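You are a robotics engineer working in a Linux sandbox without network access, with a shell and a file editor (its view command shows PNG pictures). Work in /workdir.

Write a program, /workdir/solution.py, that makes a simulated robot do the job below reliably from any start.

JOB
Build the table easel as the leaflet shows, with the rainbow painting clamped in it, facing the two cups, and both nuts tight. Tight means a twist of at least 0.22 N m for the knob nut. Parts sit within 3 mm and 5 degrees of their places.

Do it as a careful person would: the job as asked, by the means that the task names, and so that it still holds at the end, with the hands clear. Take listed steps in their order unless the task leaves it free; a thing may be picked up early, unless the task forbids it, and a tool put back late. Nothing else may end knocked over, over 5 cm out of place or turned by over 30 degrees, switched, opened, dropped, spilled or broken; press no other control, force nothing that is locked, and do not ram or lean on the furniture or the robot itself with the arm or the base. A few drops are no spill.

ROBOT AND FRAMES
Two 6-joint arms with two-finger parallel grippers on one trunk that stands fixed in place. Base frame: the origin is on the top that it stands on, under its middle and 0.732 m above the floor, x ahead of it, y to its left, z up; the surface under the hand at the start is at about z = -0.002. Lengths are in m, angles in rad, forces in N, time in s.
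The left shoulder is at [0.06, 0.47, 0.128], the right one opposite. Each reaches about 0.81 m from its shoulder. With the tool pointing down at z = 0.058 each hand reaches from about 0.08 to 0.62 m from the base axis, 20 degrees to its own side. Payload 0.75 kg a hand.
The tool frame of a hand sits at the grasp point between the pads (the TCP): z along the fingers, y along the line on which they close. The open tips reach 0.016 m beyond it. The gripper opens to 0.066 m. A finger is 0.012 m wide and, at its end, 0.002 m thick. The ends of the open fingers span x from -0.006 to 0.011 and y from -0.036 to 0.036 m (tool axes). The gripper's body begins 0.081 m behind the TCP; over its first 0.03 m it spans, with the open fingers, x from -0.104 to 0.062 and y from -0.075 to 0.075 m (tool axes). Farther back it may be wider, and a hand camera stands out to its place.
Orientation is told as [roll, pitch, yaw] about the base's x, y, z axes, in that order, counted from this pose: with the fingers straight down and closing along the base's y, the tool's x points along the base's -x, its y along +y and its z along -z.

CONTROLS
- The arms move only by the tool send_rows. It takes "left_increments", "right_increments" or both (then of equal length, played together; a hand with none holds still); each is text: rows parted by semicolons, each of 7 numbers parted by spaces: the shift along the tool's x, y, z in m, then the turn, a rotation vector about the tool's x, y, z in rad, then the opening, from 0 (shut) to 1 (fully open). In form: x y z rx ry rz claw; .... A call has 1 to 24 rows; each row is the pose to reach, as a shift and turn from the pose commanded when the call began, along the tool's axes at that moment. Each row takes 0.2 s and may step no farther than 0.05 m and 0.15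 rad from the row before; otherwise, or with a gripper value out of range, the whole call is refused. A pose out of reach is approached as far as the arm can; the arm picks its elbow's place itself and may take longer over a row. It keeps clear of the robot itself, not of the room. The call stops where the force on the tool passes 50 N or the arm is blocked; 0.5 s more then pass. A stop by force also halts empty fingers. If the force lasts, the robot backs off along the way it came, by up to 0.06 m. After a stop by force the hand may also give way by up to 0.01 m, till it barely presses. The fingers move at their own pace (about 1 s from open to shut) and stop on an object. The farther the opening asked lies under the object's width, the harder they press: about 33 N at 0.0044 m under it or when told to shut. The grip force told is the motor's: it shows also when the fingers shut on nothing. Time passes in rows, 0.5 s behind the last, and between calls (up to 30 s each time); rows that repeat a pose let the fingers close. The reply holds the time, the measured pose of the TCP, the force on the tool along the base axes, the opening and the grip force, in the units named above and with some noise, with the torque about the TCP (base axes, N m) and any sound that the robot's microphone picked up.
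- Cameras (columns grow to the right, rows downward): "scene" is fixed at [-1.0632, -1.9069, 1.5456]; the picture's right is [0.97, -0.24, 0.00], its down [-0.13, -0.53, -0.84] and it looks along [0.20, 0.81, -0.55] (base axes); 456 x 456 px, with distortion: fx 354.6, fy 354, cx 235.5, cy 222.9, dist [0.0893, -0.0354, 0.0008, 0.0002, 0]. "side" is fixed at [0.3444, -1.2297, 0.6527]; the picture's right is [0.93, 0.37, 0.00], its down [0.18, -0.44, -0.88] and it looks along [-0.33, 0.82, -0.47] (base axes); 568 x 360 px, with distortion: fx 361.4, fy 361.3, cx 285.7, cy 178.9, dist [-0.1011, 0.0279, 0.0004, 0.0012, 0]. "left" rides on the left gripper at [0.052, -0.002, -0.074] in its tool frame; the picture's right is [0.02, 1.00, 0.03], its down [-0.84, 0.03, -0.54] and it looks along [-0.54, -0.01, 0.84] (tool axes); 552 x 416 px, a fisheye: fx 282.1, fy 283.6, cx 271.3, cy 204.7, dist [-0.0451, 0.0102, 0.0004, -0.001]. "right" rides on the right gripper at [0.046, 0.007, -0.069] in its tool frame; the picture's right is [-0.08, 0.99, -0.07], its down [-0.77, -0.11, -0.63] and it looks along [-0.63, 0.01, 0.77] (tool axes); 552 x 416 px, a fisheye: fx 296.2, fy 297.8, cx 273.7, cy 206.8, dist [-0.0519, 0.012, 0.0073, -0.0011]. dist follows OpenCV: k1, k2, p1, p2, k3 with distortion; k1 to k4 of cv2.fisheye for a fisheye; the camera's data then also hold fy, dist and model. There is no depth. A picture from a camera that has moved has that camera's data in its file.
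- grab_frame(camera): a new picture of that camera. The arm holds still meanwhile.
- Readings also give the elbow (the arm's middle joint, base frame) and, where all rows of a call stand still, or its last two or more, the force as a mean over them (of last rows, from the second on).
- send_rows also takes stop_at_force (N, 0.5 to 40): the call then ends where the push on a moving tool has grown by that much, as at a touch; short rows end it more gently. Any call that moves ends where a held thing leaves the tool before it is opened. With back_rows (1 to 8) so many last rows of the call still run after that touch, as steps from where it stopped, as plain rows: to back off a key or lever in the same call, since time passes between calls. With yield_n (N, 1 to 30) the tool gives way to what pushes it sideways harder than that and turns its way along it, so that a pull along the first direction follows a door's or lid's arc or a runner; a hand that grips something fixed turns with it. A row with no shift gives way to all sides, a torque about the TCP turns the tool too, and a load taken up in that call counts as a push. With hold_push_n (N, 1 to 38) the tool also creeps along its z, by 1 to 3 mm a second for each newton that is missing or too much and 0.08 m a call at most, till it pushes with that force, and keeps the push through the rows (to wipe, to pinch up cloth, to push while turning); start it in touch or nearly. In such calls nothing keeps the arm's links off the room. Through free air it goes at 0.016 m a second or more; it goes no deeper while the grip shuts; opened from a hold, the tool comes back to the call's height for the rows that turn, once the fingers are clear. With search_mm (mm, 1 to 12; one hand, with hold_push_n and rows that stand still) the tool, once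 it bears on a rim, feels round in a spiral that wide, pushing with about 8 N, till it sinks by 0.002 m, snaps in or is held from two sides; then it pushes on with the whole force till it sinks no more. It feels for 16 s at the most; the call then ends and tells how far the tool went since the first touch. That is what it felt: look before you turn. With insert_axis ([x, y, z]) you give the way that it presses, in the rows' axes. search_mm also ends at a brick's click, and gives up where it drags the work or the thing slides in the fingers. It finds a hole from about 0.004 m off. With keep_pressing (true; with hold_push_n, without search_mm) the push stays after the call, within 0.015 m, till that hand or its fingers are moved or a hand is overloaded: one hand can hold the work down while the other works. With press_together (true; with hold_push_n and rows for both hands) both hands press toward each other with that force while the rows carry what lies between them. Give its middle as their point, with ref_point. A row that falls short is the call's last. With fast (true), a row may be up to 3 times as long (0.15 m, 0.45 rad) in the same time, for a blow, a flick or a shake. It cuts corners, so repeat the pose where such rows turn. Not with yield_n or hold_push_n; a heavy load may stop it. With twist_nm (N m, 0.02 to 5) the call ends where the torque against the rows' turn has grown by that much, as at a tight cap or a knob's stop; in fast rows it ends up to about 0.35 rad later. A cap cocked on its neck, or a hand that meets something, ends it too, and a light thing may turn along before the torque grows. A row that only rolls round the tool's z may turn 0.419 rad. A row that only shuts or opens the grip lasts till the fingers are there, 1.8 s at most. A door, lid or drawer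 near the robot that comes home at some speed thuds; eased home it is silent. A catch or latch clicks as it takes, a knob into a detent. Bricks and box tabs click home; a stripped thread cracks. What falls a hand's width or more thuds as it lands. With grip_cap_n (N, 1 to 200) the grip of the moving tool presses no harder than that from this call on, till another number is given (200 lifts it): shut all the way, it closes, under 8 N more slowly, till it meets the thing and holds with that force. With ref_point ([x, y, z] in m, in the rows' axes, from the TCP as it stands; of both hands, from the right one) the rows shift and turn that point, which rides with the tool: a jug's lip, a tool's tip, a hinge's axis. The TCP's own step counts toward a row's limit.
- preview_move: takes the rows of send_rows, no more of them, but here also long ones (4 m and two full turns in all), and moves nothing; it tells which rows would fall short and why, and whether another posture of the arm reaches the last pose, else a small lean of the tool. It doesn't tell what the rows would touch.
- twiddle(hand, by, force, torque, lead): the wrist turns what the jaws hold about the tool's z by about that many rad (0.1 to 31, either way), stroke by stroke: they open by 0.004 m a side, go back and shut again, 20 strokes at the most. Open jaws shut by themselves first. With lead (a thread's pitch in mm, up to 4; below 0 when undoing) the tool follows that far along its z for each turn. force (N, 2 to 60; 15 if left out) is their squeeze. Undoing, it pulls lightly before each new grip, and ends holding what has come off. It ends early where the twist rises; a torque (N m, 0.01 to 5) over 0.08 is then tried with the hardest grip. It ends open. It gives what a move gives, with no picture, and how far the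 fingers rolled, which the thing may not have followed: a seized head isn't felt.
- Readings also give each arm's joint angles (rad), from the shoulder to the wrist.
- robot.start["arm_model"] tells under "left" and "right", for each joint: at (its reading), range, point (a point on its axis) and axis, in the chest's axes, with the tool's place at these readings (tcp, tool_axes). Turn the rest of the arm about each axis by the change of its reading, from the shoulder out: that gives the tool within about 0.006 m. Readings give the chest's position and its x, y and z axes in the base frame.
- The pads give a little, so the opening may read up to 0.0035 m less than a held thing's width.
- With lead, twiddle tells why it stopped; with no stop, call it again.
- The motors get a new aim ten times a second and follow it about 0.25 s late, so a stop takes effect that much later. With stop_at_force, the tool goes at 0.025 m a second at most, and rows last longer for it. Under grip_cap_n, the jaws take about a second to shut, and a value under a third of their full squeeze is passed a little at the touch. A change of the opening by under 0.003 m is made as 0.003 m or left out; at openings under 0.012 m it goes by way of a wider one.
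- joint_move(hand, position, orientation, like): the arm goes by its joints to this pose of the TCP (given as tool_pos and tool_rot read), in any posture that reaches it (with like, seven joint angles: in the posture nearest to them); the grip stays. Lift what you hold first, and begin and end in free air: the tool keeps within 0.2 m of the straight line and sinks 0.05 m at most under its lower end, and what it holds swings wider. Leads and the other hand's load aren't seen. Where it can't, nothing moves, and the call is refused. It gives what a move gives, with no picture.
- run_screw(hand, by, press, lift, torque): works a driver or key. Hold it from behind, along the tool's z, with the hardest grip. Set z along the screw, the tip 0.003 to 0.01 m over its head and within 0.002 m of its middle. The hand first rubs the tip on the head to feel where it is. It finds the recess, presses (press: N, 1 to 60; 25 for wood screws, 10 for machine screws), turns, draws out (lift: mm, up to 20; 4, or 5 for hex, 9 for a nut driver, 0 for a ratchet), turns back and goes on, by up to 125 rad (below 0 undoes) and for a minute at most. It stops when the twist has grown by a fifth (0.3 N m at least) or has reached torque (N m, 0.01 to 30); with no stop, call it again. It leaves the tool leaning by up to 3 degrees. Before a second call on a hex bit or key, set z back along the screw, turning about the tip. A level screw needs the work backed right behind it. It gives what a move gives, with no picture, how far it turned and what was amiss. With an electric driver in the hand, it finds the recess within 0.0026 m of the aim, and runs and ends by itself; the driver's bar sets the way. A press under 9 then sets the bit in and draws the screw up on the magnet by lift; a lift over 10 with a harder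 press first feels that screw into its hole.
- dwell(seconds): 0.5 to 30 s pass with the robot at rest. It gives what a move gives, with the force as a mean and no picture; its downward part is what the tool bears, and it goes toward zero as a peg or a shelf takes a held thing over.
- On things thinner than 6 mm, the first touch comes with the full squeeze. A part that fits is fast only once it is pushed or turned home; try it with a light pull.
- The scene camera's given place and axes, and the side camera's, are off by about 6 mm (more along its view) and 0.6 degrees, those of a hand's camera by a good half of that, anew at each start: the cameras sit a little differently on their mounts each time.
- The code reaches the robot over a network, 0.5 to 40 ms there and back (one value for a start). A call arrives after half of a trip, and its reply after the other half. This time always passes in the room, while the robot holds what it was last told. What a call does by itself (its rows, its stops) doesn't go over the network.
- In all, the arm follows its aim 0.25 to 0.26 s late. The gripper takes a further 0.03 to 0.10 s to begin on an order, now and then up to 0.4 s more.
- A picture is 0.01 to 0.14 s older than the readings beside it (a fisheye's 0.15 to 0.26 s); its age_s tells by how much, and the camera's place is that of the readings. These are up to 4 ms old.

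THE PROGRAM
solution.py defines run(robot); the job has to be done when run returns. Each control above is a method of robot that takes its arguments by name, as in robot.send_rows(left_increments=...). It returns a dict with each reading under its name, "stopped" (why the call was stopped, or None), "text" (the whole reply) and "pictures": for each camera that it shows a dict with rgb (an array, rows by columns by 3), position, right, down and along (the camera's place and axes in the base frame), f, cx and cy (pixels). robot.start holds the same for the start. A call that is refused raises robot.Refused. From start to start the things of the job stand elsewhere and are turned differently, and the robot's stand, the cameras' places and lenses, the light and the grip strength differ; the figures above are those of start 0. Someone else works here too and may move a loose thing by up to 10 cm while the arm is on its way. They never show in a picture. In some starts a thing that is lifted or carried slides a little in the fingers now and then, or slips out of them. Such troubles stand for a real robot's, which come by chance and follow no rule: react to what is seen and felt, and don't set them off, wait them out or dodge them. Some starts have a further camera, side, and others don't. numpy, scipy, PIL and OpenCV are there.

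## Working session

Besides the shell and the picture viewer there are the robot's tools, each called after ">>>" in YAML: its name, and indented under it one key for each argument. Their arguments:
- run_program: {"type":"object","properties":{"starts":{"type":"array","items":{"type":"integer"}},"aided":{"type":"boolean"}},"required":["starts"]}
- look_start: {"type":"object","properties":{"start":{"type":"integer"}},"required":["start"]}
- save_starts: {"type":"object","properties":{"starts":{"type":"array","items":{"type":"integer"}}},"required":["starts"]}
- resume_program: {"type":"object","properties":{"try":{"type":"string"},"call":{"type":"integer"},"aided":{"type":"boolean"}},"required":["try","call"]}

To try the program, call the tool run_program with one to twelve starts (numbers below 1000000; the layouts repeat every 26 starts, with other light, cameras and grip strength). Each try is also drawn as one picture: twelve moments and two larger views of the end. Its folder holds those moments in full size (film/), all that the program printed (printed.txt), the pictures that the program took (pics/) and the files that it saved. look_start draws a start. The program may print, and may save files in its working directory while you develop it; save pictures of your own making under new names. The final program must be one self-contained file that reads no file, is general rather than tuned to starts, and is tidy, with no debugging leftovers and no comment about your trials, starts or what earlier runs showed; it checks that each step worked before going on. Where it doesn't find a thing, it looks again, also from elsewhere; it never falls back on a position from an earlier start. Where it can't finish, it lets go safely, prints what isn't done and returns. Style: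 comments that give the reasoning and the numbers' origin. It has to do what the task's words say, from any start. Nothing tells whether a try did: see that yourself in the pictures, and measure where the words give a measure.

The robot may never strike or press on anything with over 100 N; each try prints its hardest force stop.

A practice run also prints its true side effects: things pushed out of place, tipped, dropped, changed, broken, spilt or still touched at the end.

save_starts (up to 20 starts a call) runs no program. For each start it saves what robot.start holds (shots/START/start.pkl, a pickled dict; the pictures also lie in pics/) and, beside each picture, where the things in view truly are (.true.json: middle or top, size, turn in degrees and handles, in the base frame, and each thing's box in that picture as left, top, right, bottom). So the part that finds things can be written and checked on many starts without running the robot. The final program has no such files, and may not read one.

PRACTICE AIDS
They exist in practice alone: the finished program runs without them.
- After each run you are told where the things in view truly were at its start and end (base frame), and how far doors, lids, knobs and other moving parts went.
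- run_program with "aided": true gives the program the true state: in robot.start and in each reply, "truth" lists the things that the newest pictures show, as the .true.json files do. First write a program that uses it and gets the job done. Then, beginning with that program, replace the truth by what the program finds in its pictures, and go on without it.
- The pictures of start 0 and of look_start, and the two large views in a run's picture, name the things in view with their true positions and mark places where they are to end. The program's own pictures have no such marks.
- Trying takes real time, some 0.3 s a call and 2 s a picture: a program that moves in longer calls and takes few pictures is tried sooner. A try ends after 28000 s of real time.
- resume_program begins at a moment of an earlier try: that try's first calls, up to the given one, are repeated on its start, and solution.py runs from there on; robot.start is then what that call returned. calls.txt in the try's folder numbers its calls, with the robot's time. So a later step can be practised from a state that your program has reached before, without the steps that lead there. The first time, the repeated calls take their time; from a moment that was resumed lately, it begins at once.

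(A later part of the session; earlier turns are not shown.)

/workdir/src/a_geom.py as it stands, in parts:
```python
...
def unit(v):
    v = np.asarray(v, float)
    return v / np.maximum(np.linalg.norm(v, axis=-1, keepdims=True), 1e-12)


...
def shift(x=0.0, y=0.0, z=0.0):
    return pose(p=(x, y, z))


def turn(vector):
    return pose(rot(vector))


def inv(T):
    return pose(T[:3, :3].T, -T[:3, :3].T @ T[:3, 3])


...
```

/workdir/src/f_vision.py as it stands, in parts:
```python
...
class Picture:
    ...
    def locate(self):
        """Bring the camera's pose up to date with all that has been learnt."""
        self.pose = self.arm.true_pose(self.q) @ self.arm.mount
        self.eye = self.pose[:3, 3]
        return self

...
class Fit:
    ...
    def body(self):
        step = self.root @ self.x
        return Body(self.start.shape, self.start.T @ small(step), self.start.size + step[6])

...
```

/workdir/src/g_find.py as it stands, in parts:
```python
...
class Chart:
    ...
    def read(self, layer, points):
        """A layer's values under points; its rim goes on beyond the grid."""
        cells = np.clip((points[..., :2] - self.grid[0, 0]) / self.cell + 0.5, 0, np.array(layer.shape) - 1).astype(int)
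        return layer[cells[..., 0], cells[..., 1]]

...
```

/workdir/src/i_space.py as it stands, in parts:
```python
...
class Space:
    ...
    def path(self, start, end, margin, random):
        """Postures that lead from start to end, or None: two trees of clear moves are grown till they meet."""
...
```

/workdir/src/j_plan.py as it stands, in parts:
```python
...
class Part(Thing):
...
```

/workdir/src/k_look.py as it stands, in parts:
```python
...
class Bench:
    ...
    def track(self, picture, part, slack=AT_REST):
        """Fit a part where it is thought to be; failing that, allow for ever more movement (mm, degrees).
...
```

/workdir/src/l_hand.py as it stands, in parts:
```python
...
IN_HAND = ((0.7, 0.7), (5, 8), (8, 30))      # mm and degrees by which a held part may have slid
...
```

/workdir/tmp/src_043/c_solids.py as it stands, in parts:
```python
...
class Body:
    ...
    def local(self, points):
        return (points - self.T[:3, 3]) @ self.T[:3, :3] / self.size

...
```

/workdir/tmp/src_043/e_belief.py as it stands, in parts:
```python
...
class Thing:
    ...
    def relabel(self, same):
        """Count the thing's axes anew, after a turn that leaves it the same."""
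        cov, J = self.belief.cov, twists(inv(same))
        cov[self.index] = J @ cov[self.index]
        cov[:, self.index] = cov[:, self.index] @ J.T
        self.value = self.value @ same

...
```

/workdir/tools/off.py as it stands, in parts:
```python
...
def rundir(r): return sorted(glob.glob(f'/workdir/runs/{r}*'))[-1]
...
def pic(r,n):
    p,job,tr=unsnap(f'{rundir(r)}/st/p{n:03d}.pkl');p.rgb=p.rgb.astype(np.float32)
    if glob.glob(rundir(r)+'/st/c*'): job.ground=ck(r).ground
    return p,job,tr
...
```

```bash
cd /workdir && sed -n 1,175p src/g_find.py
```

```text
# ----------------------------------------------------------------------------
# Finding things on the table
# ----------------------------------------------------------------------------

class Rest:
    """A way for a shape to lie: which of its axes is up, and the mm between it and the table.

    rough says how unsure that is (mm of height, degrees of tilt); turns is how often its outline
    repeats in a full turn (0: it is round).
    """

    def __init__(self, shape, up=Z, lift=0, rough=(0.3, 0.3), turns=1):
        self.shape, self.rough, self.turns = shape, rough, turns
        self.R = frame(up, X if abs(up[0]) < 0.9 else Z).T
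        self.lift = lift * MM - ((shape.corners - shape.middle) @ self.R[2]).min()
        # Its edges as seen from straight above: place, inward direction and material.
        tops = shape.faces @ self.R[2] > 0.05
        k = np.flatnonzero(tops.sum(1) == 1)
        inward = -unit(shape.faces[k, tops[k].argmin(1)] @ self.R.T * [1, 1, 0])
        to = shape.points[k] + 0.6 * MM * inward @ self.R - 99 * self.R[2]
        depth, stuff, _, _ = shape.cast(99 * self.R[2], unit(to))
        shown = abs(depth - np.linalg.norm(to, axis=1)) < 4 * MM
        points, inward = (shape.points[k][shown] - shape.middle) @ self.R.T, inward[shown]
        J = np.c_[inward[:, :2], np.cross(points, inward)[:, 2] / shape.radius]
        share = np.sqrt(np.einsum("ni,ij,nj->n", J, np.linalg.inv(J.T @ J + np.eye(3)), J))
        k = np.searchsorted(np.cumsum(share) / share.sum(), (np.arange(48) + 0.5) / 48)
        self.points, self.stuff, self.ways = points[k], stuff[shown][k], np.arctan2(inward[k, 1], inward[k, 0])

    def at(self, xy, yaw, size):
        R = rot(yaw * Z) @ self.R
        return pose(R, np.r_[xy, self.lift * size] - R @ self.shape.middle * size)

    def put(self, thing, T, mm, degrees):
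        doubt = (mm, mm, self.rough[0]), (self.rough[1], self.rough[1], degrees if self.turns else 0.1)
        thing.put(T, spread(*doubt, thing.level(T)))


class Chart:
    """Pictures laid over a grid on the table. What lies at the chosen height adds up; the rest smears out."""

    def __init__(self, pictures, low, high, cell=2.5 * MM):
        self.pictures, self.cell, self.layers = pictures, cell, {}
        self.grid = np.moveaxis(np.mgrid[low[0]:high[0]:cell, low[1]:high[1]:cell], 0, -1).astype(np.float32)

    def views(self, height, slant=2.1):
        """For each picture: its pixel for each cell, the cells it shows from near enough, and their distance."""
        points = np.dstack([self.grid, np.full(self.grid.shape[:2], height)])
        for picture in self.pictures:
            pixels = picture.locate().project(points)
            far = np.linalg.norm(points - picture.eye, axis=2)
            shown = far < np.minimum(picture.sight[picture.cell(pixels)], slant * (picture.eye[2] - height))
            yield picture, pixels, shown, far[shown]

    def read(self, layer, points):
        """A layer's values under points; its rim goes on beyond the grid."""
        cells = np.clip((points[..., :2] - self.grid[0, 0]) / self.cell + 0.5, 0, np.array(layer.shape) - 1).astype(int)
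        return layer[cells[..., 0], cells[..., 1]]

    def edges(self, stuff, height):
        """For 12 directions, 0 to 1 in each cell: is there an edge with the material on that side?"""
        if (stuff, height) not in self.layers:
            weights = np.ones(self.grid.shape[:2], np.float32)
            total = np.array([0.15 * weights] * 12)
            for picture, pixels, shown, far in self.views(height):
                along_x, along_y = [g[shown] for g in np.gradient(pixels, axis=(0, 1))]
                cells, weight = picture.cell(pixels[shown]), far ** -3
                weights[shown] += weight
                for i, angle in enumerate(np.arange(12) * math.pi / 6):
                    tangent = math.cos(angle) * along_y - math.sin(angle) * along_x
                    way = np.round(np.arctan2(tangent[:, 0], -tangent[:, 1]) * 6 / math.pi).astype(int) % 12
                    off = picture.edge_distance(stuff)[(way, *cells)] * far / (4 * picture.focal[0] * 1.2 * self.cell)
                    total[i][shown] += weight / (1 + off ** 2)
            self.layers[stuff, height] = total / weights
        return self.layers[stuff, height]

    def candidates(self, rest, size, most):
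        """The poses at which a resting shape's outline fits best, with their scores."""
        heights = np.round((rest.points[:, 2] + rest.lift) * size / (4 * MM)) * 4 * MM
        pad, (rows, columns) = int(rest.shape.radius * size / self.cell) + 1, self.grid.shape[:2]
        layers = {key: np.pad(self.edges(*key), ((0, 0), (pad, pad), (pad, pad))) for key in sorted(set(zip(rest.stuff, heights)))}
        yaws = np.arange(0, 2 * math.pi / rest.turns, min(0.2, 2.2 / pad)) if rest.turns else [0]
        peaks = []
        for yaw in yaws:
            score = np.zeros((rows, columns), np.float32)
            places = np.round(rest.points @ rot(yaw * Z).T * size / self.cell).astype(int) + pad
            ways = np.round((rest.ways + yaw) * 6 / math.pi).astype(int) % 12
            for (i, j, _), way, *key in zip(places, ways, rest.stuff, heights):
                score += layers[tuple(key)][way, i:i + rows, j:j + columns]
            top = np.flatnonzero(score >= cv2.dilate(score, np.ones((9, 9))))
            peaks += [(score.flat[k] / len(ways), self.grid.reshape(-1, 2)[k], yaw)
                      for k in top[np.argsort(-score.flat[top])[:most]]]
        chosen = []
        for score, xy, yaw in sorted(peaks, key=lambda peak: -peak[0]):
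            if len(chosen) < most and all(norm(xy - p) > 10 * self.cell or abs(wrap(yaw - a)) > 0.7 for _, p, a in chosen):
                chosen.append((score, xy, yaw))
        return [(score, rest, rest.at(xy, yaw, size)) for score, xy, yaw in chosen]


def prominence(picture, body):
    """How much of a body a picture shows, and how large."""
    points = body.world(body.shape.points[::len(body.shape.points) // 40])
    return picture.locate().shows(points).mean() ** 2 / norm(body.middle - picture.eye)


def examine(thing, pictures, most=4):
    """Fit a thing in the pictures that show it best and learn from them. Tells, from 0 to 1, how well it fits."""
    found = total = 0.0
    for picture in sorted(pictures, key=lambda p: -prominence(p, thing.body))[:most]:
        fit = Fit(picture, thing)
        if fit.count >= 12:
            found, total = found + fit.count * fit.quality * fit.colour_match(), total + fit.count
            if found < 0.3 * total:
                break
            if fit.quality > 0.55:
                fit.accept()
    return found / (total + 8)


def choose(thing, candidates, pictures, mm=4, least=0.5):
    """Try the candidate poses in turn and keep the best, if it fits well enough."""
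    belief = thing.belief
    before, best = belief.save(), (least, None)
    for score, rest, T in candidates:
        points = Body(thing.shape, T, belief.size).world(thing.shape.points[::5])
        if all((body.distance(points) < 0).mean() < 0.15 for body in belief.bodies(but=[thing])):
            rest.put(thing, T, mm, min(8, mm * MM / thing.shape.radius / DEG))
            quality = examine(thing, pictures)
            LOG(thing.name, "cand", round(float(score), 2), (apply(T, thing.shape.middle) * 1e3).round(), round(heading(T[:3, :3] @ rest.R[0]) / DEG), round(quality, 2), level=2)
            if quality > best[0]:
                best = quality, belief.save()
            belief.restore(before)
    if best[1]:
        belief.restore(best[1])
    return best[0] if best[1] else 0


BENCH = (-0.05, -0.75), (0.76, 0.72)      # the part of the table that the hands can get at


def find_leaflets(pictures):
    """Leaflets are as pale as the room, so they are found by their pattern: drawings with white between them."""
    chart, layers = Chart(pictures, (0.1, -1.2), (1.1, 1.2), 8 * MM), []
    for height in DRAWING_HEIGHTS:
        total, count = np.zeros((2, *chart.grid.shape[:2]))
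        for picture, pixels, shown, _ in chart.views(height, slant=6):
            total[shown] += picture.ink[picture.cell(pixels[shown])] - 0.5
            count += shown
        layers.append(cv2.GaussianBlur(total / (count + 0.3), (0, 0), 0.8))

    def score(guesses):
        x, y, yaw, size = guesses.T[..., None]
        total = 0
        for layer, height in zip(layers, DRAWING_HEIGHTS):
            u, v = size * np.add.outer([0, -0.043, 0.043], DRAWING_COLUMNS)[:, None], size * height * math.tan(30 * DEG)
            ink = chart.read(layer, np.stack([x + u * np.cos(yaw) - v * np.sin(yaw), y + u * np.sin(yaw) + v * np.cos(yaw)], -1))
            total += (ink[0] - ink[1:].max(0)).mean(1) / len(layers)
        return total

    random, found = np.random.default_rng(0), []
    low, high = np.array([0.3, -1, -130 * DEG, 0.9]), np.array([0.85, 1, -50 * DEG, 1.1])     # facing the robot
    everywhere = random.uniform(low, high, (150000, 4))
    everywhere = everywhere[np.argsort(-np.concatenate([score(some) for some in np.split(everywhere, 15)]))]
    while len(everywhere):
        best = seek(lambda guesses: -score(guesses.clip(low, high)), everywhere[:100], (0.015, 0.015, 0.06, 0.03), random).clip(low, high)
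        LOG("leaflet", score(best[None]), best)
        if score(best[None])[0] < 0.35:
            break
        x, y, yaw, size = best
        found.append(Body(LEAFLET, shift(x, y) @ turn(yaw * Z), size))
        everywhere = everywhere[abs(everywhere[:, 1] - y) > 0.42]
    return found
```

```bash
cd /workdir && sed -n '/^class Fit/,$p' src/f_vision.py; cat src/d_parts.py | sed -n 5,65p; grep PIC runs/045_start119/log.txt | awk -F'[| ]+' '$2>780 && $2<906 {print $2,$4}' | tr '\n' ';'
```

```text
class Fit:
    """The pose and size of a thing that explain a picture best, given how unsure both are.

    quality is the share of its outline that was found, from 0 to 1; count is the number of edge points.
    """

    def __init__(self, picture, thing):
        picture.arm.assume(picture.q)
        self.picture, self.thing, belief = picture.locate(), thing, thing.belief
        arm, self.start, self.others = picture.arm, thing.body, belief.bodies(but=[thing])
        camera = arm.jacobian(picture.q) + belief.row((arm.bracket, twists(picture.pose)))
        self.A = np.vstack([twists(inv(thing.T)) @ (thing.jacobian() - camera), belief.row((thing.growth, [[1.0]]))])
        # Errors of the shapes and the lens are common to all points of a fit and don't average out.
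        self.floor = np.pad(spread(0.12, 0.1, shift(*thing.shape.middle)), (0, 1)) + np.diag([0] * 6 + [0.002 ** 2])
        self.root = np.linalg.cholesky(self.A @ belief.cov @ self.A.T + self.floor)
        self.quality, self.x = 0.0, np.zeros(7)       # x: the change of pose, in standard deviations
        outline = Outline(picture, self.start, self.others)
        self.count = len(outline.points)
        if self.count >= 12:
            doubt = np.percentile(np.linalg.norm(outline.J @ self.root, axis=1), 85)
            if doubt > 1.2:
                self.sweep(outline, doubt)
            self.refine()

    def body(self):
        step = self.root @ self.x
        return Body(self.start.shape, self.start.T @ small(step), self.start.size + step[6])

    def sweep(self, outline, doubt):
        """Random search: keep the best poses, scatter ever more closely about them."""
        random = np.random.default_rng(0)
        k = np.searchsorted(np.cumsum(outline.worth(self.root)), (np.arange(100) + 0.5) / 100)
        view = inv(self.picture.pose) @ self.start.T
        J = outline.J[k] @ self.root
        n = int(np.clip(150 * doubt, 300, 3000))
        guesses = random.normal(size=(n, 7)) * 1.4 * np.linspace(0, 1, n)[:, None] ** 0.4
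        for blur in np.geomspace(np.clip(doubt / 2.5, 1.5, 8), 1.2, 3 if doubt < 4 else 6):
            steps = guesses @ self.root.T
            R = (view[:3, :3] @ rots(steps[:, 3:6])).transpose(0, 2, 1)
            points = outline.points[k] @ R * (self.start.size + steps[:, 6, None, None]) + apply(view, steps[:, None, :3])
            pixels = self.picture.lens(points)
            tangents = (self.picture.lens(points + 1e-4 * outline.along[k] @ R) - pixels) * outline.side[k, None]
            ways = np.round(np.arctan2(tangents[..., 0], -tangents[..., 1]) * 6 / math.pi).astype(int) % 12
            rows, columns = self.picture.cell(pixels)
            far = np.zeros(ways.shape)
            for stuff in set(outline.stuff[k]):
                some = outline.stuff[k] == stuff
                far[:, some] = self.picture.edge_distance(stuff)[ways[:, some], rows[:, some], columns[:, some]] / 4
            found = np.where(self.picture.sight[rows, columns] > 0, 1 / (1 + (far / blur) ** 2), 0.3)
            best = guesses[np.argsort(0.004 * (guesses ** 2).sum(1) - found.mean(1))[:20]]
            scatter = np.linalg.cholesky(np.linalg.inv(4 * np.eye(7) + J.T @ J / (len(k) * (0.45 * blur) ** 2)))
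            guesses = np.vstack([best, np.repeat(best, 20, 0) + random.normal(size=(400, 7)) @ scatter.T])
        self.x = best[0]

    def refine(self):
        for reach in (4, 3, 2.5, 1.5):
            if reach in (4, 2.5):
                outline = Outline(self.picture, self.body(), self.others)
            outline.place(self.body())
            self.count = len(outline.points)
            if self.count < 12:
                return
            offset, seen = outline.search(reach)
            J = outline.J @ self.root
            target = offset + J @ self.x
            for _ in range(4):
                # Edges scatter by about 0.4 pixels, but neighbours err alike: count each as 0.8.
                weight = seen * np.where(outline.faint, 0.3, 1) / (1 + (3 * (target - J @ self.x) / reach) ** 2) / 0.8 ** 2
                self.x = np.linalg.solve(J.T * weight @ J + np.eye(7), J.T * weight @ target)
        self.information, self.pull = outline.J.T * weight @ outline.J, outline.J.T * weight @ target
        found = ramp(seen, 0.1, 0.35) * ramp(abs(target - J @ self.x), 1.5, 0.7)
        worth = outline.worth(np.diag([0.01] * 3 + [0.1] * 3 + [0])) * np.where(outline.faint, 0.3 + 0.7 * found, 1)
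        self.quality, self.outline = float(found @ worth / worth.sum()), outline

    def colour_match(self):
        """The share of the thing's visible faces that look like their material."""
        picture, body = self.picture, self.body()
        points = body.world(np.random.default_rng(0).uniform(body.shape.low, body.shape.high, (400, 3)))
        pixels, rays = picture.project(points), unit(points - picture.eye)
        depth, stuff, normal, sunk, which = cast([body] + self.others, picture.eye, rays)
        shown = (which == 0) & ~sunk & (depth < picture.sight[picture.cell(pixels)]) & ((normal * rays).sum(1) < -GRAZING)
        weight = shown * np.maximum(normal[:, 2], 0.25)      # side faces may lie in deep shade
        alike = sum(picture.likeness(s)[picture.cell(pixels)] @ (weight * (stuff == s)) for s in set(stuff[shown]))
        return (alike + 0.5) / (weight.sum() + 0.5)

    def accept(self):
        damp = np.linalg.inv(np.eye(7) + self.information @ self.floor)
        self.thing.belief.learn(self.A, damp @ self.information, damp @ self.pull)


def learn_camera(arm, pictures):
    """Take the table's colour, and the camera's place against the fingers, from pictures with the hand open."""
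    picture, belief = pictures[0].locate(), arm.belief
    grey = np.median([p.rgb.mean(2) for p in pictures], 0).astype(np.float32)
    share = np.linspace(0.12, 0.88, 14)[:, None, None]
    ends = np.concatenate([(FINGER_EDGES[:, ::sign] + picture.width / 2 * Y) * [1, sign, 1] for sign in (1, -1)])
    points = (ends[:, 0] + share * (ends[:, 1] - ends[:, 0])).reshape(-1, 3)
    along = np.tile(unit(ends[:, 1] - ends[:, 0]), (len(share), 1))

    def pixels(x, ahead=0.0):
        return picture.lens(apply(inv(arm.mount @ small(x)), points + ahead * along))

    x = np.zeros(6)
    for reach in (36, 24, 14, 8, 4, 3):
        normals = unit(pixels(x, 1e-4) - pixels(x))[:, ::-1] * [-1, 1]
        steps = np.arange(-reach, reach + 0.01, 0.25)
        profile = sample(grey, pixels(x)[:, None] + normals[:, None] * steps[:, None])
        J = np.column_stack([((pixels(x + 1e-5 * e) - pixels(x)) * normals).sum(1) / 1e-5 for e in np.eye(6)])
        target = steps[ndimage.gaussian_filter1d(profile, 4, axis=1, order=1).argmax(1)] + J @ x
        for _ in range(5):
            weight = 1 / (1 + (6 * (target - J @ x) / reach) ** 2) / 2.0 ** 2
            x = np.linalg.solve(J.T * weight @ J + np.diag(arm.bracket.sigma ** -2), J.T * weight @ target)
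    belief.learn(belief.row((arm.bracket, np.eye(6))), J.T * weight @ J, J.T * weight @ target)

    # The bare table is most of what is seen looking down.
    grid = np.mgrid[0:picture.limit[0]:6, 0:picture.limit[1]:6].reshape(2, -1).T
    below = [p.rgb[p.cell(grid)][(p.locate().rays(grid)[:, 2] < -0.7) & (p.sight[p.cell(grid)] > 1)] for p in pictures]
    logs = np.log(np.vstack(below) + 6)
    logs = logs[logs.min(1) > np.median(logs.min(1))]
    arm.tint = np.median(logs - logs.mean(1, keepdims=True), 0)
# kit is scaled by one factor that is estimated along with everything else.
# Easel axes: x along the rails, the cups toward -y, z up.
# ----------------------------------------------------------------------------

POSTS = (-62, 62)          # the uprights' places along every rail
BEAM_TOP, SOCKET_FLOOR = 36, 6
SHOULDER, STUD_TIP, PEG_HOLE = 225, 254, 69      # along an upright, from its foot
THREAD, PITCH = 7, 1       # a nut slips on till it is this far from home, and is turned the rest of the way
RECESSES, RECESS_FLOOR, TRAY_TOP = ((-40, -78), (40, -78)), 6, 14


def slots(half_x, half_y, z):
    return [box((x - half_x, x + half_x), half_y, z) for x in POSTS]


def tapered(rings, stuff):
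    """A bar along z through rings of (z, half width in x, half width in y)."""
    return Solid([(a * x, b * y, z) for z, x, y in rings for a in (-1, 1) for b in (-1, 1)], stuff)


BASE = Shape([box(100, 30, (0, BEAM_TOP), WOOD), box(78.5, (-108, -30), (0, TRAY_TOP), WOOD),
              box((-100, -78.5), (-112, 70), (0, 20), WOOD), box((78.5, 100), (-112, 70), (0, 20), WOOD)],
             slots(10.4, 7.4, (SOCKET_FLOOR, BEAM_TOP))
             + [rod((x, y, 0), [(RECESS_FLOOR, 19), (TRAY_TOP, 19)], sides=32) for x, y in RECESSES])
UPRIGHT = Shape([tapered([(0, 8, 5), (2, 10, 7), (SHOULDER - 5, 10, 7), (SHOULDER, 7, 4.5)], WOOD),
                 rod(0, [(SHOULDER, 2.9), (STUD_TIP - 3, 2.9), (STUD_TIP, 0.8)], STEEL)],
                [rod((0, 0, PEG_HOLE), [(-10, 3), (10, 3)], axis=0)])
FOOT_RAIL = Shape([box(84, 16, 8, BROWN)], slots(10.9, 7.9, 8))
PEG = Shape([rod(0, [(-24, 7.4), (-23.5, 7.9), (0, 7.9)], BROWN), rod(0, [(0, 2.5), (17, 2.5), (19, 1.7)], YELLOW)])
LEDGE = Shape([box(84, (-11, 14), (0, 32), WOOD), box(84, (-40, -11), (0, 14), WOOD),
               box(84, (-40, -29), (14, 21), WOOD)], slots(10.5, 7.5, (0, 32)))
PAINTING = Shape([box(63.5, 7.8, 51, BLACK), box(63.5, (7.8, 8), 51, PALE), box(63.5, (-8, -7.8), (34, 51), BLACK)]
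                 + [box(x, (-8, -7.8), (-51, 34), hue)
                    for x, hue in (((-63.5, -21), YELLOW), ((-21, 25), RED), ((25, 63.5), BLUE))])
CLAMP_BAR = Shape([box(84, (-40, 14), (0, 12), RED), box(30, (-40, -35), (-10, 0), RED)], slots(11, 8, (0, 12)))
HEAD_RAIL = Shape([box(80, 13, 6, WOOD)], [rod((x, 0, 0), [(-6, 4.3), (6, 4.3)]) for x in POSTS])
NUT = Shape([rod(0, [(-3, 15.2), (7, 15.2)], BLACK, sides=36), rod(0, [(-7, 6.5), (-3, 6.5)], BLACK)],
            [rod(0, [(-7, 3.2), (7, 3.2)])])
CUP = Shape([rod(0, [(0, 18), (30, 18)], MIRROR, sides=36)], [rod(0, [(2, 17.2), (30, 17.2)], sides=36)])

# The leaflet leans back by 30 degrees from its front edge and shows drawings in four columns and three rows.
LEAFLET = Shape([Solid([(x, y, z) for x in (-212, 212) for y, z in ((0, 0), (152, 268), (162, 268), (196, 0))], PALE)])
DRAWING_COLUMNS, DRAWING_HEIGHTS = np.array([-150, -50, 50, 150]) * MM, np.array([42, 116, 181]) * MM

# A finger as rings of (z, x from, x to, y from, y to) in tool axes, y counted from its pad.
FINGER = np.array([(16, -1, 10.5, -0.5, 2), (-20, -14.5, 17, 3, 18), (-45, -24, 28, 5, 28),
                   (-73, -30, 24, 7, 31)]) * MM
FINGER_EDGES = np.array([[(10, 0, 15.3), (-0.5, 0, 15.3)], [(-0.5, 0, 15.3), (-26.2, 7.1, -55)],
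                         [(19.6, 21.5, -34), (10, -0.3, 15.3)]]) * MM    # its outline as its camera sees it
PAD = np.array([4, 0, 9]) * MM       # the fingers toe in, so they touch near their tips
TIP = np.array([4.5, 0, 16]) * MM

# The same and the rest of the hand as balls (x, y, z, radius), for keeping clear of things.
FINGER_BALLS = np.array([(0.5, 1.3, 14.5, 1.5), (8.5, 1.3, 14.5, 1.5), (-1, 3, 9, 2.6), (8.5, 3, 9, 2.6),
                         (-3, 5, 2, 4), (8, 5, 2, 4), (-6, 8, -8, 6), (8.5, 8, -8, 6), (-9, 11, -20, 8.5),
                         (9, 11, -20, 8.5), (-13, 15, -36, 11.5), (12, 15, -36, 11.5),
                         (-13, 19, -56, 14), (13, 19, -56, 14)]) * MM
HAND_BALLS = np.array([(x, y, -86, 16) for x in (-9, 9) for y in np.linspace(-64, 64, 8)]
                      + [(0, 0, -116, 26), (0, 0, -150, 32), (0, 0, -188, 37), (-34, 0, -100, 16),
                         (-42, 0, -124, 18), (-68, 0, -122, 20), (32, 0, -85, 7)]
                      + [(x, y, z, 15) for x, z in ((-76, -116), (-98, -109), (-102, -127)) for y in (-11, 11)]) * MM
781 120;787 121;789 122;791 123;794 124;806 125;807 126;814 127;817 128;828 129;834 130;835 131;844 132;847 133;851 134;855 135;863 136;871 137;876 138;904 139;
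```

```bash
cd /workdir && cat tools/mo.py tools/why.py; sed -n '/^class Outline/,/^class Fit/p' src/f_vision.py; tools/py tools/mo.py 045_start119:122:clamp 045_start119:123:clamp 045_start119:124:clamp 045_start119:129:clamp 045_start119:135:clamp 045_start119:139:clamp && echo ok
```

```text
"""mo.py RUN:pic[:part[:radius]] ... : overlays from several runs, cropped about a part if one is named"""
from off import *
def crop(run,n,name=None,r=80,size=450):
    p,job,tr=pic(run,int(n));p.locate();r=int(r)
    if not name: return overlay(p,job.belief,1.1,mask=False)
    part=max([q for q in job.parts if q.name.startswith(name)],key=lambda q:prominence(p,q.body)+.01/norm(q.body.middle-p.eye))
    f=size/(2*r);p.sight;p.rgb=255*(p.rgb/255)**.75;im=cv2.resize(p.rgb.astype(np.uint8),None,fx=f,fy=f,interpolation=cv2.INTER_CUBIC)
    for t in job.belief.things:
        if t.known:
            for u in Outline(p,t.body,job.belief.bodies(but=[t])).pixels: cv2.circle(im,tuple(int(round((a*f+(f-1)/2)*16)) for a in u),14,(0,255,0),-1,cv2.LINE_AA,4)
    return cv2.getRectSubPix(im,(size,size),tuple(map(float,p.project(part.body.middle)*f)))
if __name__=='__main__':
    a=[x.split(':') for x in sys.argv[1:]];sheet([crop(*x) for x in a],min(4 if len(a[0])>2 else 3,len(a)),labels=[x[0][-2:]+':'+x[1] for x in a])
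"""why.py RUN pic:part ... : zoomed view of a part's fit; green = edge found, red = missed, cyan/magenta = faint ones"""
from off import *
def why(run,n,name,size=300):
    p,job,tr=pic(run,n);p.locate()
    part=max([q for q in job.parts if q.name.startswith(name)],key=lambda q:prominence(p,q.body))
    f=Fit(p,part)
    if f.count<12: return cv2.resize(p.rgb.astype(np.uint8),(size,size))
    o=f.outline;o.place(f.body());off,seen=o.search(1.5);ok=ramp(seen,.1,.35)*ramp(abs(off),1.5,.7)>.5
    c=(o.pixels.max(0)+o.pixels.min(0))/2;r=np.ptp(o.pixels,axis=0).max()/2+10;z=size/(2*r)
    M=np.array([[z,0,size/2-z*c[0]],[0,z,size/2-z*c[1]]])
    im=cv2.warpAffine((255*(p.rgb/255)**.7).astype(np.uint8),M,(size,size),flags=cv2.INTER_CUBIC)
    for u,g,s in zip(o.pixels,ok,o.faint): cv2.circle(im,tuple(int(16*a) for a in M@np.r_[u,1]),24,[[(255,0,0),(255,0,255)],[(0,255,0),(0,255,255)]][int(g)][int(s)],-1,cv2.LINE_AA,4)
    print(n,name,f.count,round(f.quality,2),round(f.colour_match(),2));return im
if __name__=='__main__':
    a=[x.split(':') for x in sys.argv[1:]];sheet([why(r,int(n),m) for r,n,m in a],min(6 if len(a)==6 else 4,len(a)),labels=[x[0][-2:]+':'+x[1] for x in a])
class Outline:
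    """Points on those edges of a body that a picture should show."""

    def __init__(self, picture, body, others):
        self.picture, shape = picture, body.shape
        facing = (shape.faces * (body.local(picture.eye) - shape.points)[:, None]).sum(2) > 0
        crease = facing.all(1) & ((shape.faces[:, 0] * shape.faces[:, 1]).sum(1) < 0.6)
        k = np.flatnonzero((facing.sum(1) == 1) | crease)
        k = k[picture.shows(body.world(shape.points[k]))]
        cells = (picture.project(body.world(shape.points[k])) / 3).astype(int)     # one point in 3 pixels
        k = k[np.unique(cells @ [2000, 2] + crease[k], return_index=True)[1]]
        self.points, self.along, self.side = shape.points[k], shape.along[k], np.ones(len(k))
        self.place(body)
        to = body.world(self.points) - picture.eye
        far = np.linalg.norm(to, axis=1)
        rays = [unit(to)] + [picture.rays(self.pixels + step * self.normals) for step in (1.8, -1.8)]
        depth, stuff, normal, sunk, which = [a.reshape(3, len(k), *a.shape[1:])
                                             for a in cast([body] + others, picture.eye, np.vstack(rays))]
        # Each normal is made to point at the body's own outer face. A crease counts only if both faces show.
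        miss = abs(np.minimum(depth[1:], 9) - far)
        own = np.einsum("snk,nfk->snf", normal[1:], shape.faces[k] @ body.T[:3, :3].T).max(2) > 0.5
        own = (which[1:] == 0) & (own | (miss < 0.02 * far) & ~crease[k])
        miss = np.where(own, miss + sunk[1:] - 0.01 * crease[k] * normal[1:, :, 2], 9)
        inner = miss.argmin(0)
        keep = (depth[0] > far - 0.4 * MM) & np.where(crease[k], own.all(0), own.any(0))
        # With the same material on both sides, or a mirror on one, an edge may be too faint to find. The table is pale.
        stuff[stuff == NOTHING] = PALE
        alike = stuff[1] == stuff[2]
        stuff[(normal[..., 2] > 0.5) & ((normal * rays).sum(2) > -GRAZING)] = GLARE
        self.stuff = stuff[1 + inner, np.arange(len(k))][keep]
        self.faint = (alike[keep] | np.isin(self.stuff, (MIRROR, GLARE))) & (sunk[1] == sunk[2])[keep]
        self.points, self.along, self.side = self.points[keep], self.along[keep], (1 - 2 * inner)[keep]
        self.place(body)

    def place(self, body):
        """Pixels, normals, and how a shift, turn or growth of the body moves each point along its normal."""
        view = inv(self.picture.pose) @ body.T
        points = self.points * body.size
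        self.pixels = self.picture.lens(apply(view, points))
        slope = np.stack([self.picture.lens(apply(view, points + 1e-5 * e)) - self.pixels for e in np.eye(3)], 2) / 1e-5
        self.tangents = unit(np.einsum("nij,nj->ni", slope, self.along))
        self.normals = self.tangents[:, ::-1] * [-1, 1] * self.side[:, None]
        pull = np.einsum("ni,nij->nj", self.normals, slope)
        self.J = np.c_[pull, np.cross(points, pull), (pull * self.points).sum(1)]

    def worth(self, root):
        """Each point's share in fixing the pose, so that a rail's ends and holes count as much as its sides."""
        J = self.J @ root * np.where(self.faint, 0.4, 1)[:, None]
        share = np.sqrt(np.einsum("ni,ij,nj->n", J, np.linalg.inv(J.T @ J + 4 * np.eye(7)), J)) + 1e-9
        return share / share.sum()

    def search(self, reach):
        """Offset to the likeliest edge along each normal, and a weight from 0 to 1."""
        steps = np.arange(-reach - 2, reach + 2.01, 0.5)
        line = self.pixels[:, None] + self.normals[:, None] * steps[:, None]
        profile = np.mean([sample(self.picture.rgb, line + a * self.tangents[:, None]) for a in (-1, 0, 1)], 0)
        slope = 2 * np.linalg.norm(ndimage.gaussian_filter1d(profile, 1.3, axis=1, order=1), axis=2)
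        fits = np.zeros(slope.shape)
        for stuff in set(self.stuff):
            some = self.stuff == stuff
            fits[some] = sample(self.picture.likeness(stuff), line[some] + 2 * self.normals[some, None])
        contrast = slope * np.sqrt(150 / (profile.max(2) + 10))
        weight = contrast ** 2 / (contrast ** 2 + 14 ** 2) * (0.15 + 0.85 * fits)
        peak = (slope[:, 1:-1] > slope[:, 2:]) & (slope[:, 1:-1] >= slope[:, :-2])
        score = peak * (weight * contrast ** 0.3 * np.exp(-0.5 * (steps / reach) ** 2))[:, 1:-1]
        i, j = np.arange(len(score)), score.argmax(1) + 1
        before, at, after = slope[i, j - 1], slope[i, j], slope[i, j + 1]
        offset = steps[j] + 0.25 * (before - after) / np.minimum(before - 2 * at + after, -1e-6)
        # Blur acts on light, not on its coded value, so edges seem 0.2 pixels off toward their dark side.
        offset += 0.2 * np.sign((profile[i, j + 1] - profile[i, j - 1]).sum(1))
        return np.where(peak.any(1), offset, 0), weight[i, j] * peak.any(1)


class Fit:
ok
```

View /workdir/tmp/a.png

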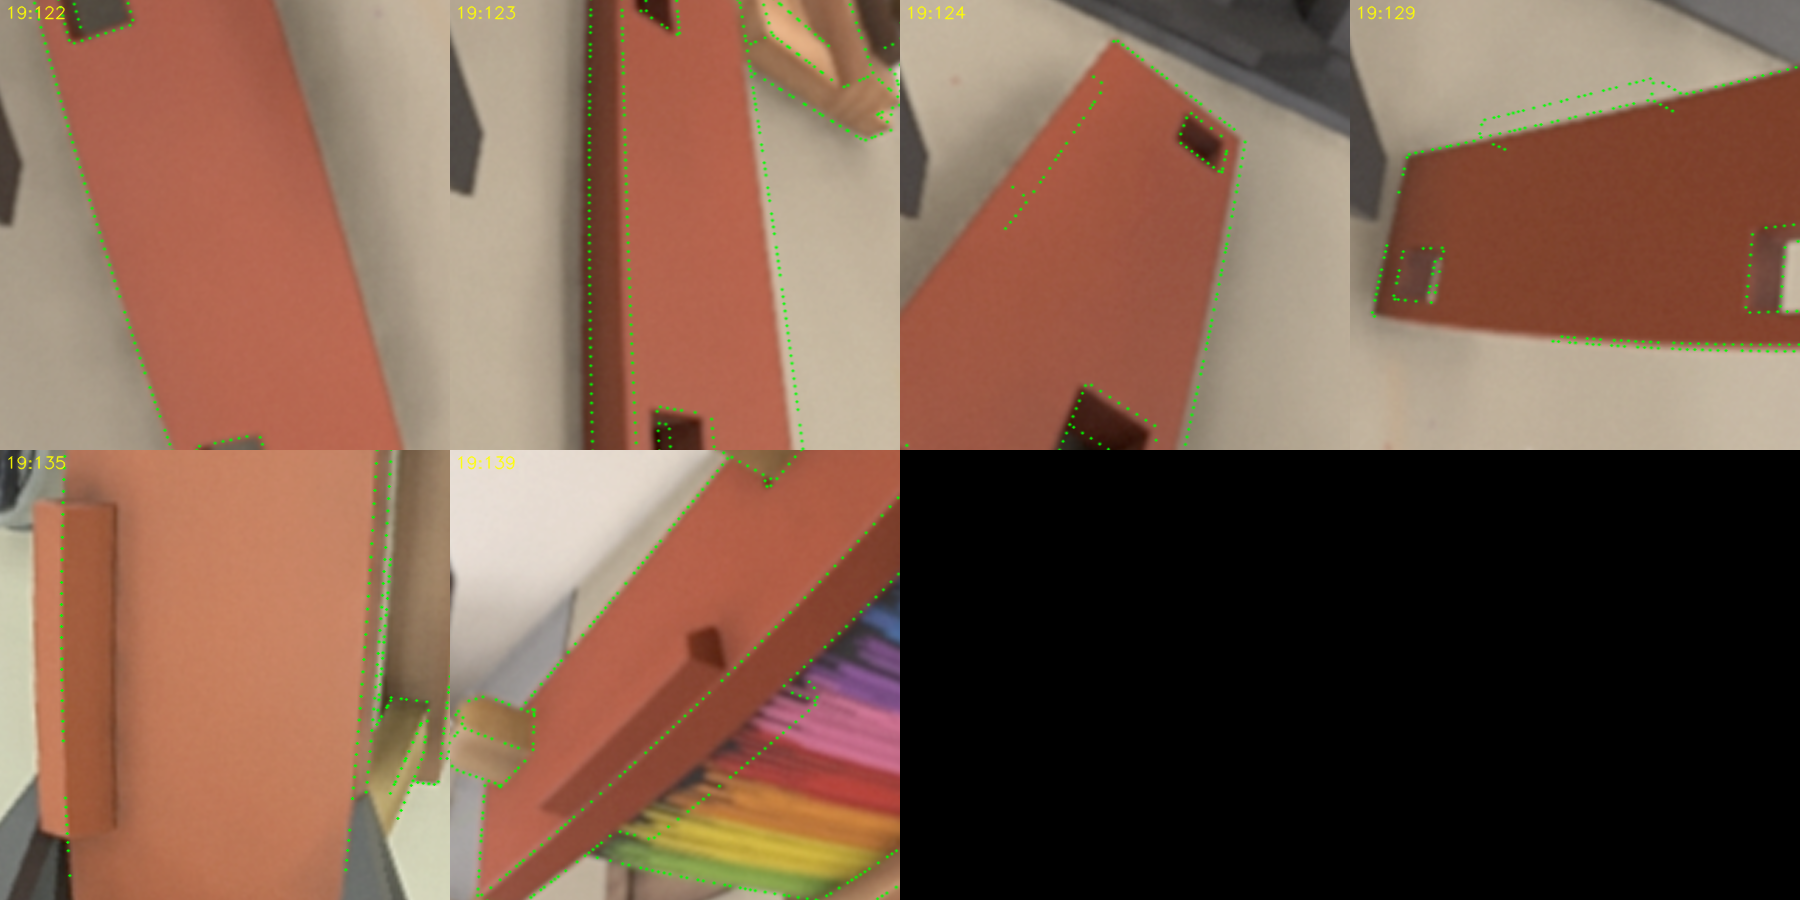

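```bash
cd /workdir && tools/lq 045_start119 794 794 2 | grep cand | head -30 | cut -d' ' -f6- | tr '\n' ';'; cat > tmp/t.py <<'EOF'
from off import *
Part.tumbled=False
for r in ['045_start119','045_start127','045_start128','045_start129','043_start16','043_start18','043_start19','043_start21','043_start22','042_start6','042_start7','042_start9']:
    L=open(rundir(r)+'/log.txt').read().split('\n');on=False;out=[]
    for l in L:
        if 'take' in l and 'clamp' in l: ns=[];on=True
        if 'fetch head' in l: on=False
        if on and ' PIC ' in l: ns.append(int(l.split()[-2]))
    for n in ns:
        try: p,job,tr=pic(r,n)
        except FileNotFoundError: continue
        part=job.parts[1];p.locate();v=unit(part.body.local(p.eye)-[0,-.04,0])
        if v[1]>-.45: continue
        c=shift(z=.006*job.belief.size);flip=c@turn(math.pi*Y)@inv(c)
        a=job.track(p,part,IN_HAND) or 0;part.relabel(flip);b=job.track(p,part,IN_HAND) or 0
        out.append('%d y%.1f z%.1f %.2f/%.2f'%(n,v[1],v[2],a,b))
    print(r,' | '.join(out))
EOF
tools/py tmp/t.py
```

```text
0.48 [ 73. -195. 87.] -6 0.07;0.43 [ 74. -195. 87.] 146 0.1;0.42 [ 71. -194. 87.] -16 0.16;0.36 [ 96. -170. 87.] 140 0.08;0.36 [ 96. -176. 87.] -94 0.01;0.35 [ 78. -196. 87.] 170 0.02;0.35 [ 55. -168. 87.] -91 0.09;0.35 [ 93. -171. 87.] 146 0.04;0.3 [ 84. -171. 11.] 78 0.28;0.28 [ 51. -231. 29.] 82 0.09;0.28 [ 61. -168. 29.] 82 0.22;0.27 [ 91. -228. 29.] -101 0.28;0.27 [ 65. -251. 11.] -101 0.48;0.27 [ 98. -186. 29.] -98 0.22;0.26 [ 80. -168. 11.] -98 0.4;0.26 [ 68. -171. 28.] 82 0.24;0.25 [ 75. -201. 11.] -101 0.88;0.25 [ 78. -183. 10.] 82 0.45;0.25 [ 68. -238. 10.] 78 0.57;0.24 [ 66. -253. 10.] -101 0.53;0.23 [ 63. -208. 28.] 78 0.36;0.23 [ 84. -168. 10.] -101 0.44;0.23 [ 93. -168. 28.] -101 0.24;0.23 [ 56.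 -248. 28.] 78 0.2;045_start119 139 y-0.5 z0.5 0.82/0.85
045_start127 119 y-0.9 z0.1 0.69/0.57 | 120 y-0.7 z0.2 0.90/0.69
045_start128 117 y-0.6 z0.2 0.84/0.78 | 118 y-0.7 z-0.5 0.95/0.94
045_start129 
043_start16 
043_start18 
043_start19 
043_start21 129 y-0.5 z-0.6 0.76/0.81
043_start22 
042_start6 137 y-0.6 z0.5 0.85/0.93
042_start7 122 y-0.9 z0.1 0.84/0.73
042_start9 117 y-0.7 z0.5 0.94/0.86
```

```bash
cd /workdir && tools/lq 045_start114 0 188 2 | grep -E "upright cand|fit upright" | awk '$1<60 || $1>178' | tr '\n' ';' | sed 's/upright//g'; echo; tools/lq 045_start114 236 242 2 | grep -E "upright cand" | awk '$NF>0.35' | tr '\n' ';' | sed 's/upright//g'; grep PIC runs/045_start114/log.txt | awk -F'[| ]+' '$2>234 && $2<244 {print $2,$4}' | tr '\n' ';'; tools/py tools/mo.py 045_start114:45 045_start114:30 045_start114:74
```

```text
 40  cand 0.81 [319. 170. 23.] -80 0.91; 40  cand 0.67 [319. 173. 11.] -80 0.84; 40  cand 0.67 [178. 705. 11.] -180 0.51; 40  cand 0.66 [180. 700. 23.] -180 0.65; 40  cand 0.65 [195. 690. 11.] 0 0.52; 40  cand 0.65 [311. 212. 23.] 100 0.8; 40  cand 0.65 [369. 188. 23.] -74 0.56; 40  cand 0.62 [200. 688. 23.] 0 0.44; 40  cand 0.6 [344. 173. 23.] -95 0.29; 40  cand 0.6 [316. 195. 11.] 103 0.64; 40  cand 0.56 [347. 175. 11.] -95 0.3; 40  cand 0.56 [150. 697. 11.] -175 0.55; 40  cand 0.67 [175. 705. 11.] -180 0.59; 40  cand 0.66 [369. 188. 23.] -74 0.51; 40  cand 0.66 [195. 690. 11.] 0 0.27; 40  cand 0.65 [180. 697. 23.] -180 0.53; 40  cand 0.62 [197. 685. 23.] 0 0.51; 40  cand 0.6 [316. 197. 11.] 103 0.54; 40  cand 0.6 [344. 173. 23.] -95 0.24; 40  cand 0.56 [343. 165. 11.] -90 0.17; 40  cand 0.56 [369. 183. 11.] -74 0.56; 43 fit  0.1 36 0.61 0.8; 43 fit  3 35 0.57 0.6; 51 fit  0.1 171 0.89 2.1; 55 fit  0.1 63 0.75 1.1; 55 fit  3 63 0.72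 0.4; 57 fit  0.1 90 0.82 1.0; 57 fit  0.1 45 0.62 3.0; 57 fit  3 49 0.56 2.9; 182 fit  0.1 289 0.63 4.0; 182 fit  3 303 0.59 3.8; 182  cand 0.36 [231. 694. 11.] -172 0.43; 182  cand 0.35 [122. 667. 23.] -162 0.16; 182  cand 0.34 [231. 686. 23.] -172 0.25; 182  cand 0.34 [130. 692. 11.] -2 0.24; 182  cand 0.34 [122. 675. 11.] -162 0.15; 182  cand 0.34 [116. 702. 11.] -180 0.65; 182  cand 0.34 [130. 687. 23.] -2 0.21; 182  cand 0.33 [114. 695. 23.] -180 0.65; 182  cand 0.32 [237. 712. 11.] 18 0.39; 182  cand 0.32 [242. 704. 23.] 15 0.67; 182  cand 0.3 [155. 698. 11.] 5 0.54; 182  cand 0.3 [155. 693. 23.] 5 0.56; 185 fit  0.1 120 0.56 2.1; 185 fit  3 122 0.51 0.6; 187 fit  0.1 197 0.36 0.5; 187 fit  3 193 0.32 0.3;
235 70;237 71;239 72;242 73;
```

View /workdir/tmp/a.png

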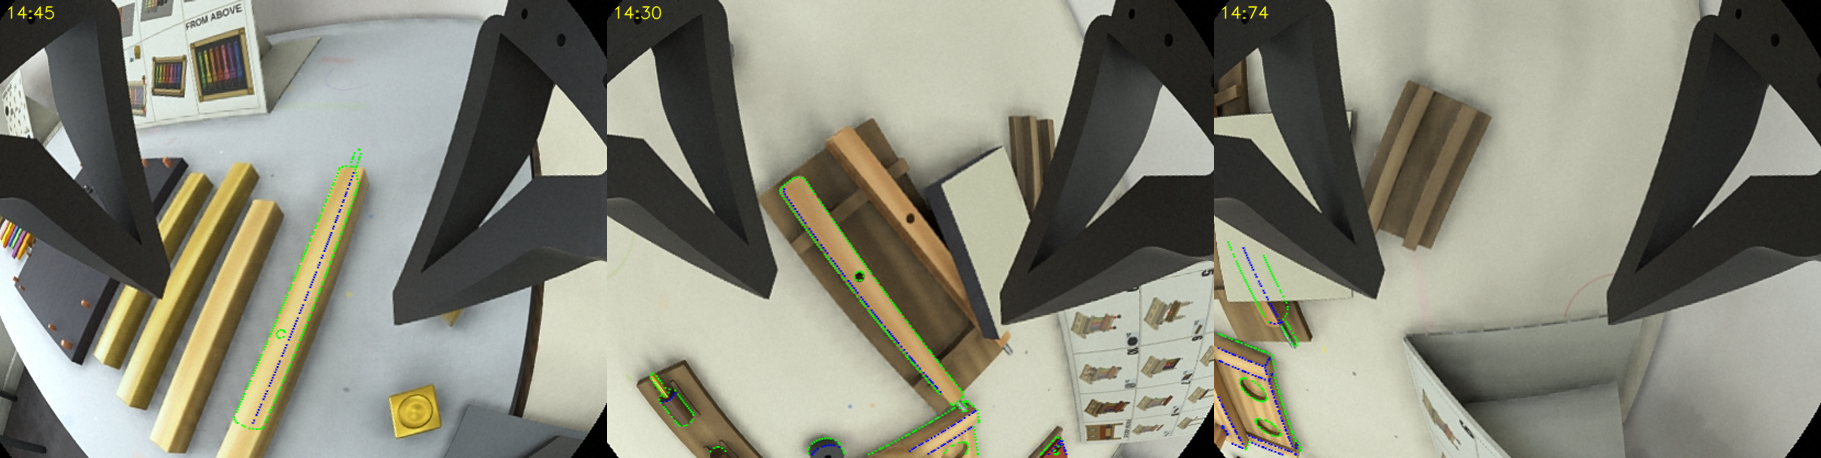

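```bash
cd /workdir && cat > tmp/t.py <<'EOF'
import glob,re,os,collections
for d in sorted(glob.glob('/workdir/runs/04[2-5]*')):
    best=collections.OrderedDict();far={}
    for l in open(d+'/log.txt'):
        m=re.match(r'2\| *(\d+) ([a-z ]+) cand \S+ \[ *(\S+) +(\S+) +\S+\] \S+ (\S+)',l)
        if m:
            k=(int(m[1]),m[2]);q=float(m[5]);y=float(m[4])
            best[k]=max(best.get(k,(0,0)),(q,y))
            if abs(y)>520: far[k]=max(far.get(k,(0,0)),(q,y))
    s=['%d %s %.2f@%d%s'%(*k,*v,'*' if best[k]==v else '') for k,v in far.items() if v[0]>.52]
    if s: print(os.path.basename(d),'; '.join(s[:9]))
EOF
python3 tmp/t.py
```

```text
042_start12 40 cup 0.58@-650
042_start6 40 cup 0.56@-630; 171 upright 0.63@531
042_start7 40 peg 0.55@-715
042_start9 40 cup 0.80@-550; 1664 cup 0.75@-552*
043_start15 40 foot rail 0.82@-577*; 178 foot rail 0.72@-582*
043_start17 40 cup 0.56@-625
043_start22 40 peg 0.53@-743
044_start10 40 cup 0.80@-580
044_start17 40 cup 0.58@-625
044_start20 40 cup 0.63@-712
044_start36 40 upright 0.58@684; 40 cup 0.89@-580*
045_start112 40 nut 0.53@-695; 2270 painting 0.71@530; 2303 painting 0.73@538; 2457 painting 0.81@539; 2628 painting 0.80@538
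045_start114 40 upright 0.65@700; 40 cup 0.77@-580; 182 upright 0.67@704*; 190 upright 0.75@705*; 196 upright 0.58@710*; 198 upright 0.70@712*; 204 upright 0.55@702*; 206 upright 0.70@705*; 212 upright 0.59@702*
045_start119 40 foot rail 0.95@-577*; 215 foot rail 0.95@-586*
045_start124 40 peg 0.53@-740
045_start127 40 cup 0.55@-683
045_start128 40 upright 0.54@678; 40 head rail 0.95@-668*; 707 head rail 0.88@-671*
```

```bash
cd /workdir && sed -n '/def solve/,$p' src/b_kin.py; sed -n '/^class Thing/,/^class ArmModel/p' src/e_belief.py; grep -n "^def " src/a_geom.py | cut -d: -f2 | tr '\n' ' '
```

```text
    def solve(self, T, offset=0.0):
        """Joint angles (elbow up, wrist bent forward) for one pose or a stack of them, and the margin in rad
        to the nearest limit; the margin is below zero out of reach. The limits shift with the joints' offset."""
        R = T[..., :3, :3]
        w = T[..., :3, 3] - self.hand * R[..., 2] - self.shoulder
        waist = np.arctan2(w[..., 1], w[..., 0])
        out = np.hypot(w[..., 0], w[..., 1])
        cosine = (out ** 2 + w[..., 2] ** 2 - self.upper ** 2 - self.fore ** 2) / (2 * self.upper * self.fore)
        fold = np.arccos(np.clip(cosine, -1, 0.98))       # stretched right out, the elbow could flip over
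        lean = np.arctan2(out, w[..., 2]) - np.arctan2(self.fore * np.sin(fold), self.upper + self.fore * np.cos(fold))
        cw, sw, cf, sf = np.cos(waist), np.sin(waist), np.cos(lean + fold), np.sin(lean + fold)
        fore = np.stack([np.stack([cw * cf, sw * cf, -sf], -1), np.stack([-sw, cw, 0 * sw], -1),
                         np.stack([cw * sf, sw * sf, cf], -1)], -2)
        W = fore @ R
        q = np.stack([waist, lean - self.bend, fold + self.bend, np.arctan2(W[..., 1, 2], W[..., 0, 2]),
                      np.arccos(np.clip(W[..., 2, 2], -1, 1)), np.arctan2(W[..., 2, 1], -W[..., 2, 0])], -1)
        margin = np.minimum(q - offset - self.low, self.high + offset - q).min(-1)
        # With the arm or the wrist nearly straight, small moves need large joint turns: limits too.
        margin = np.minimum(margin, (q[..., 4] - 0.15) / 2)
        return q, np.minimum(margin, np.where(cosine < 0.98, (fold - 0.15) / 2, 2.5 * (0.99 - cosine)))
class Thing:
    """A rigid thing. Its pose is kept against its parent: the table (None), a hand or a seat."""

    def __init__(self, belief, name, shape, growth=None):
        self.belief, self.name, self.shape = belief, name, shape
        self.growth = growth or belief.growth
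        self.parent, self.value, self.known = None, np.eye(4), False
        belief.enrol(self, 6)
        belief.things.append(self)

    def correct(self, step):
        self.value = self.value @ small(step)

    @property
    def T(self):
        return self.value if self.parent is None else self.parent.T @ self.value

    @property
    def body(self):
        return Body(self.shape, self.T, 1 + self.growth.value[0])

    def jacobian(self):
        J = self.belief.row((self, twists(self.T)))
        return J if self.parent is None else J + self.parent.jacobian()

    def put(self, T, cov, parent=None):
        """Start afresh at this pose; cov is in the thing's own axes."""
        self.parent, self.known = parent, True
        self.value = T if parent is None else inv(parent.T) @ T
        self.belief.loosen(self, cov, keep=0)

    def relabel(self, same):
        """Count the thing's axes anew, after a turn that leaves it the same."""
        cov, J = self.belief.cov, twists(inv(same))
        cov[self.index] = J @ cov[self.index]
        cov[:, self.index] = cov[:, self.index] @ J.T
        self.value = self.value @ same

    def level(self, T=None):
        """A frame at the thing's middle with the table's axes, told in the thing's own."""
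        return pose((self.T if T is None else T)[:3, :3].T, self.shape.middle)

    def may_have_moved(self, mm, degrees):
        """A loose thing slides on the table, a held one between the pads; a fitted one may shift any way."""
        if self.parent is None:
            doubt = spread((mm, mm, 0), (0, 0, degrees), self.level())
        elif isinstance(self.parent, ArmModel):
            doubt = spread((mm, 0, mm), (degrees / 6, degrees, degrees / 10), inv(self.value) @ shift(*PAD))
        else:
            doubt = spread(mm / 2, degrees / 2, self.level())
        self.belief.loosen(self, doubt)


class ArmModel:
def unit(v) def norm(v) def rot(vector) def rots(vectors) def rotvec(R) def pose(R=None, p=None) def shift(x=0.0, y=0.0, z=0.0) def turn(vector) def inv(T) def apply(T, points) def moved(T, by) def gap(A, B) def nudged(T, step) def between(A, B, t) def wrap(angle) def heading(v) def frame(z, x) def twists(T) def spread(mm, degrees, at=np.eye(4)) def seek(cost, guesses, scatter, random) def from_rpy(rpy) def to_rpy(T) 
```

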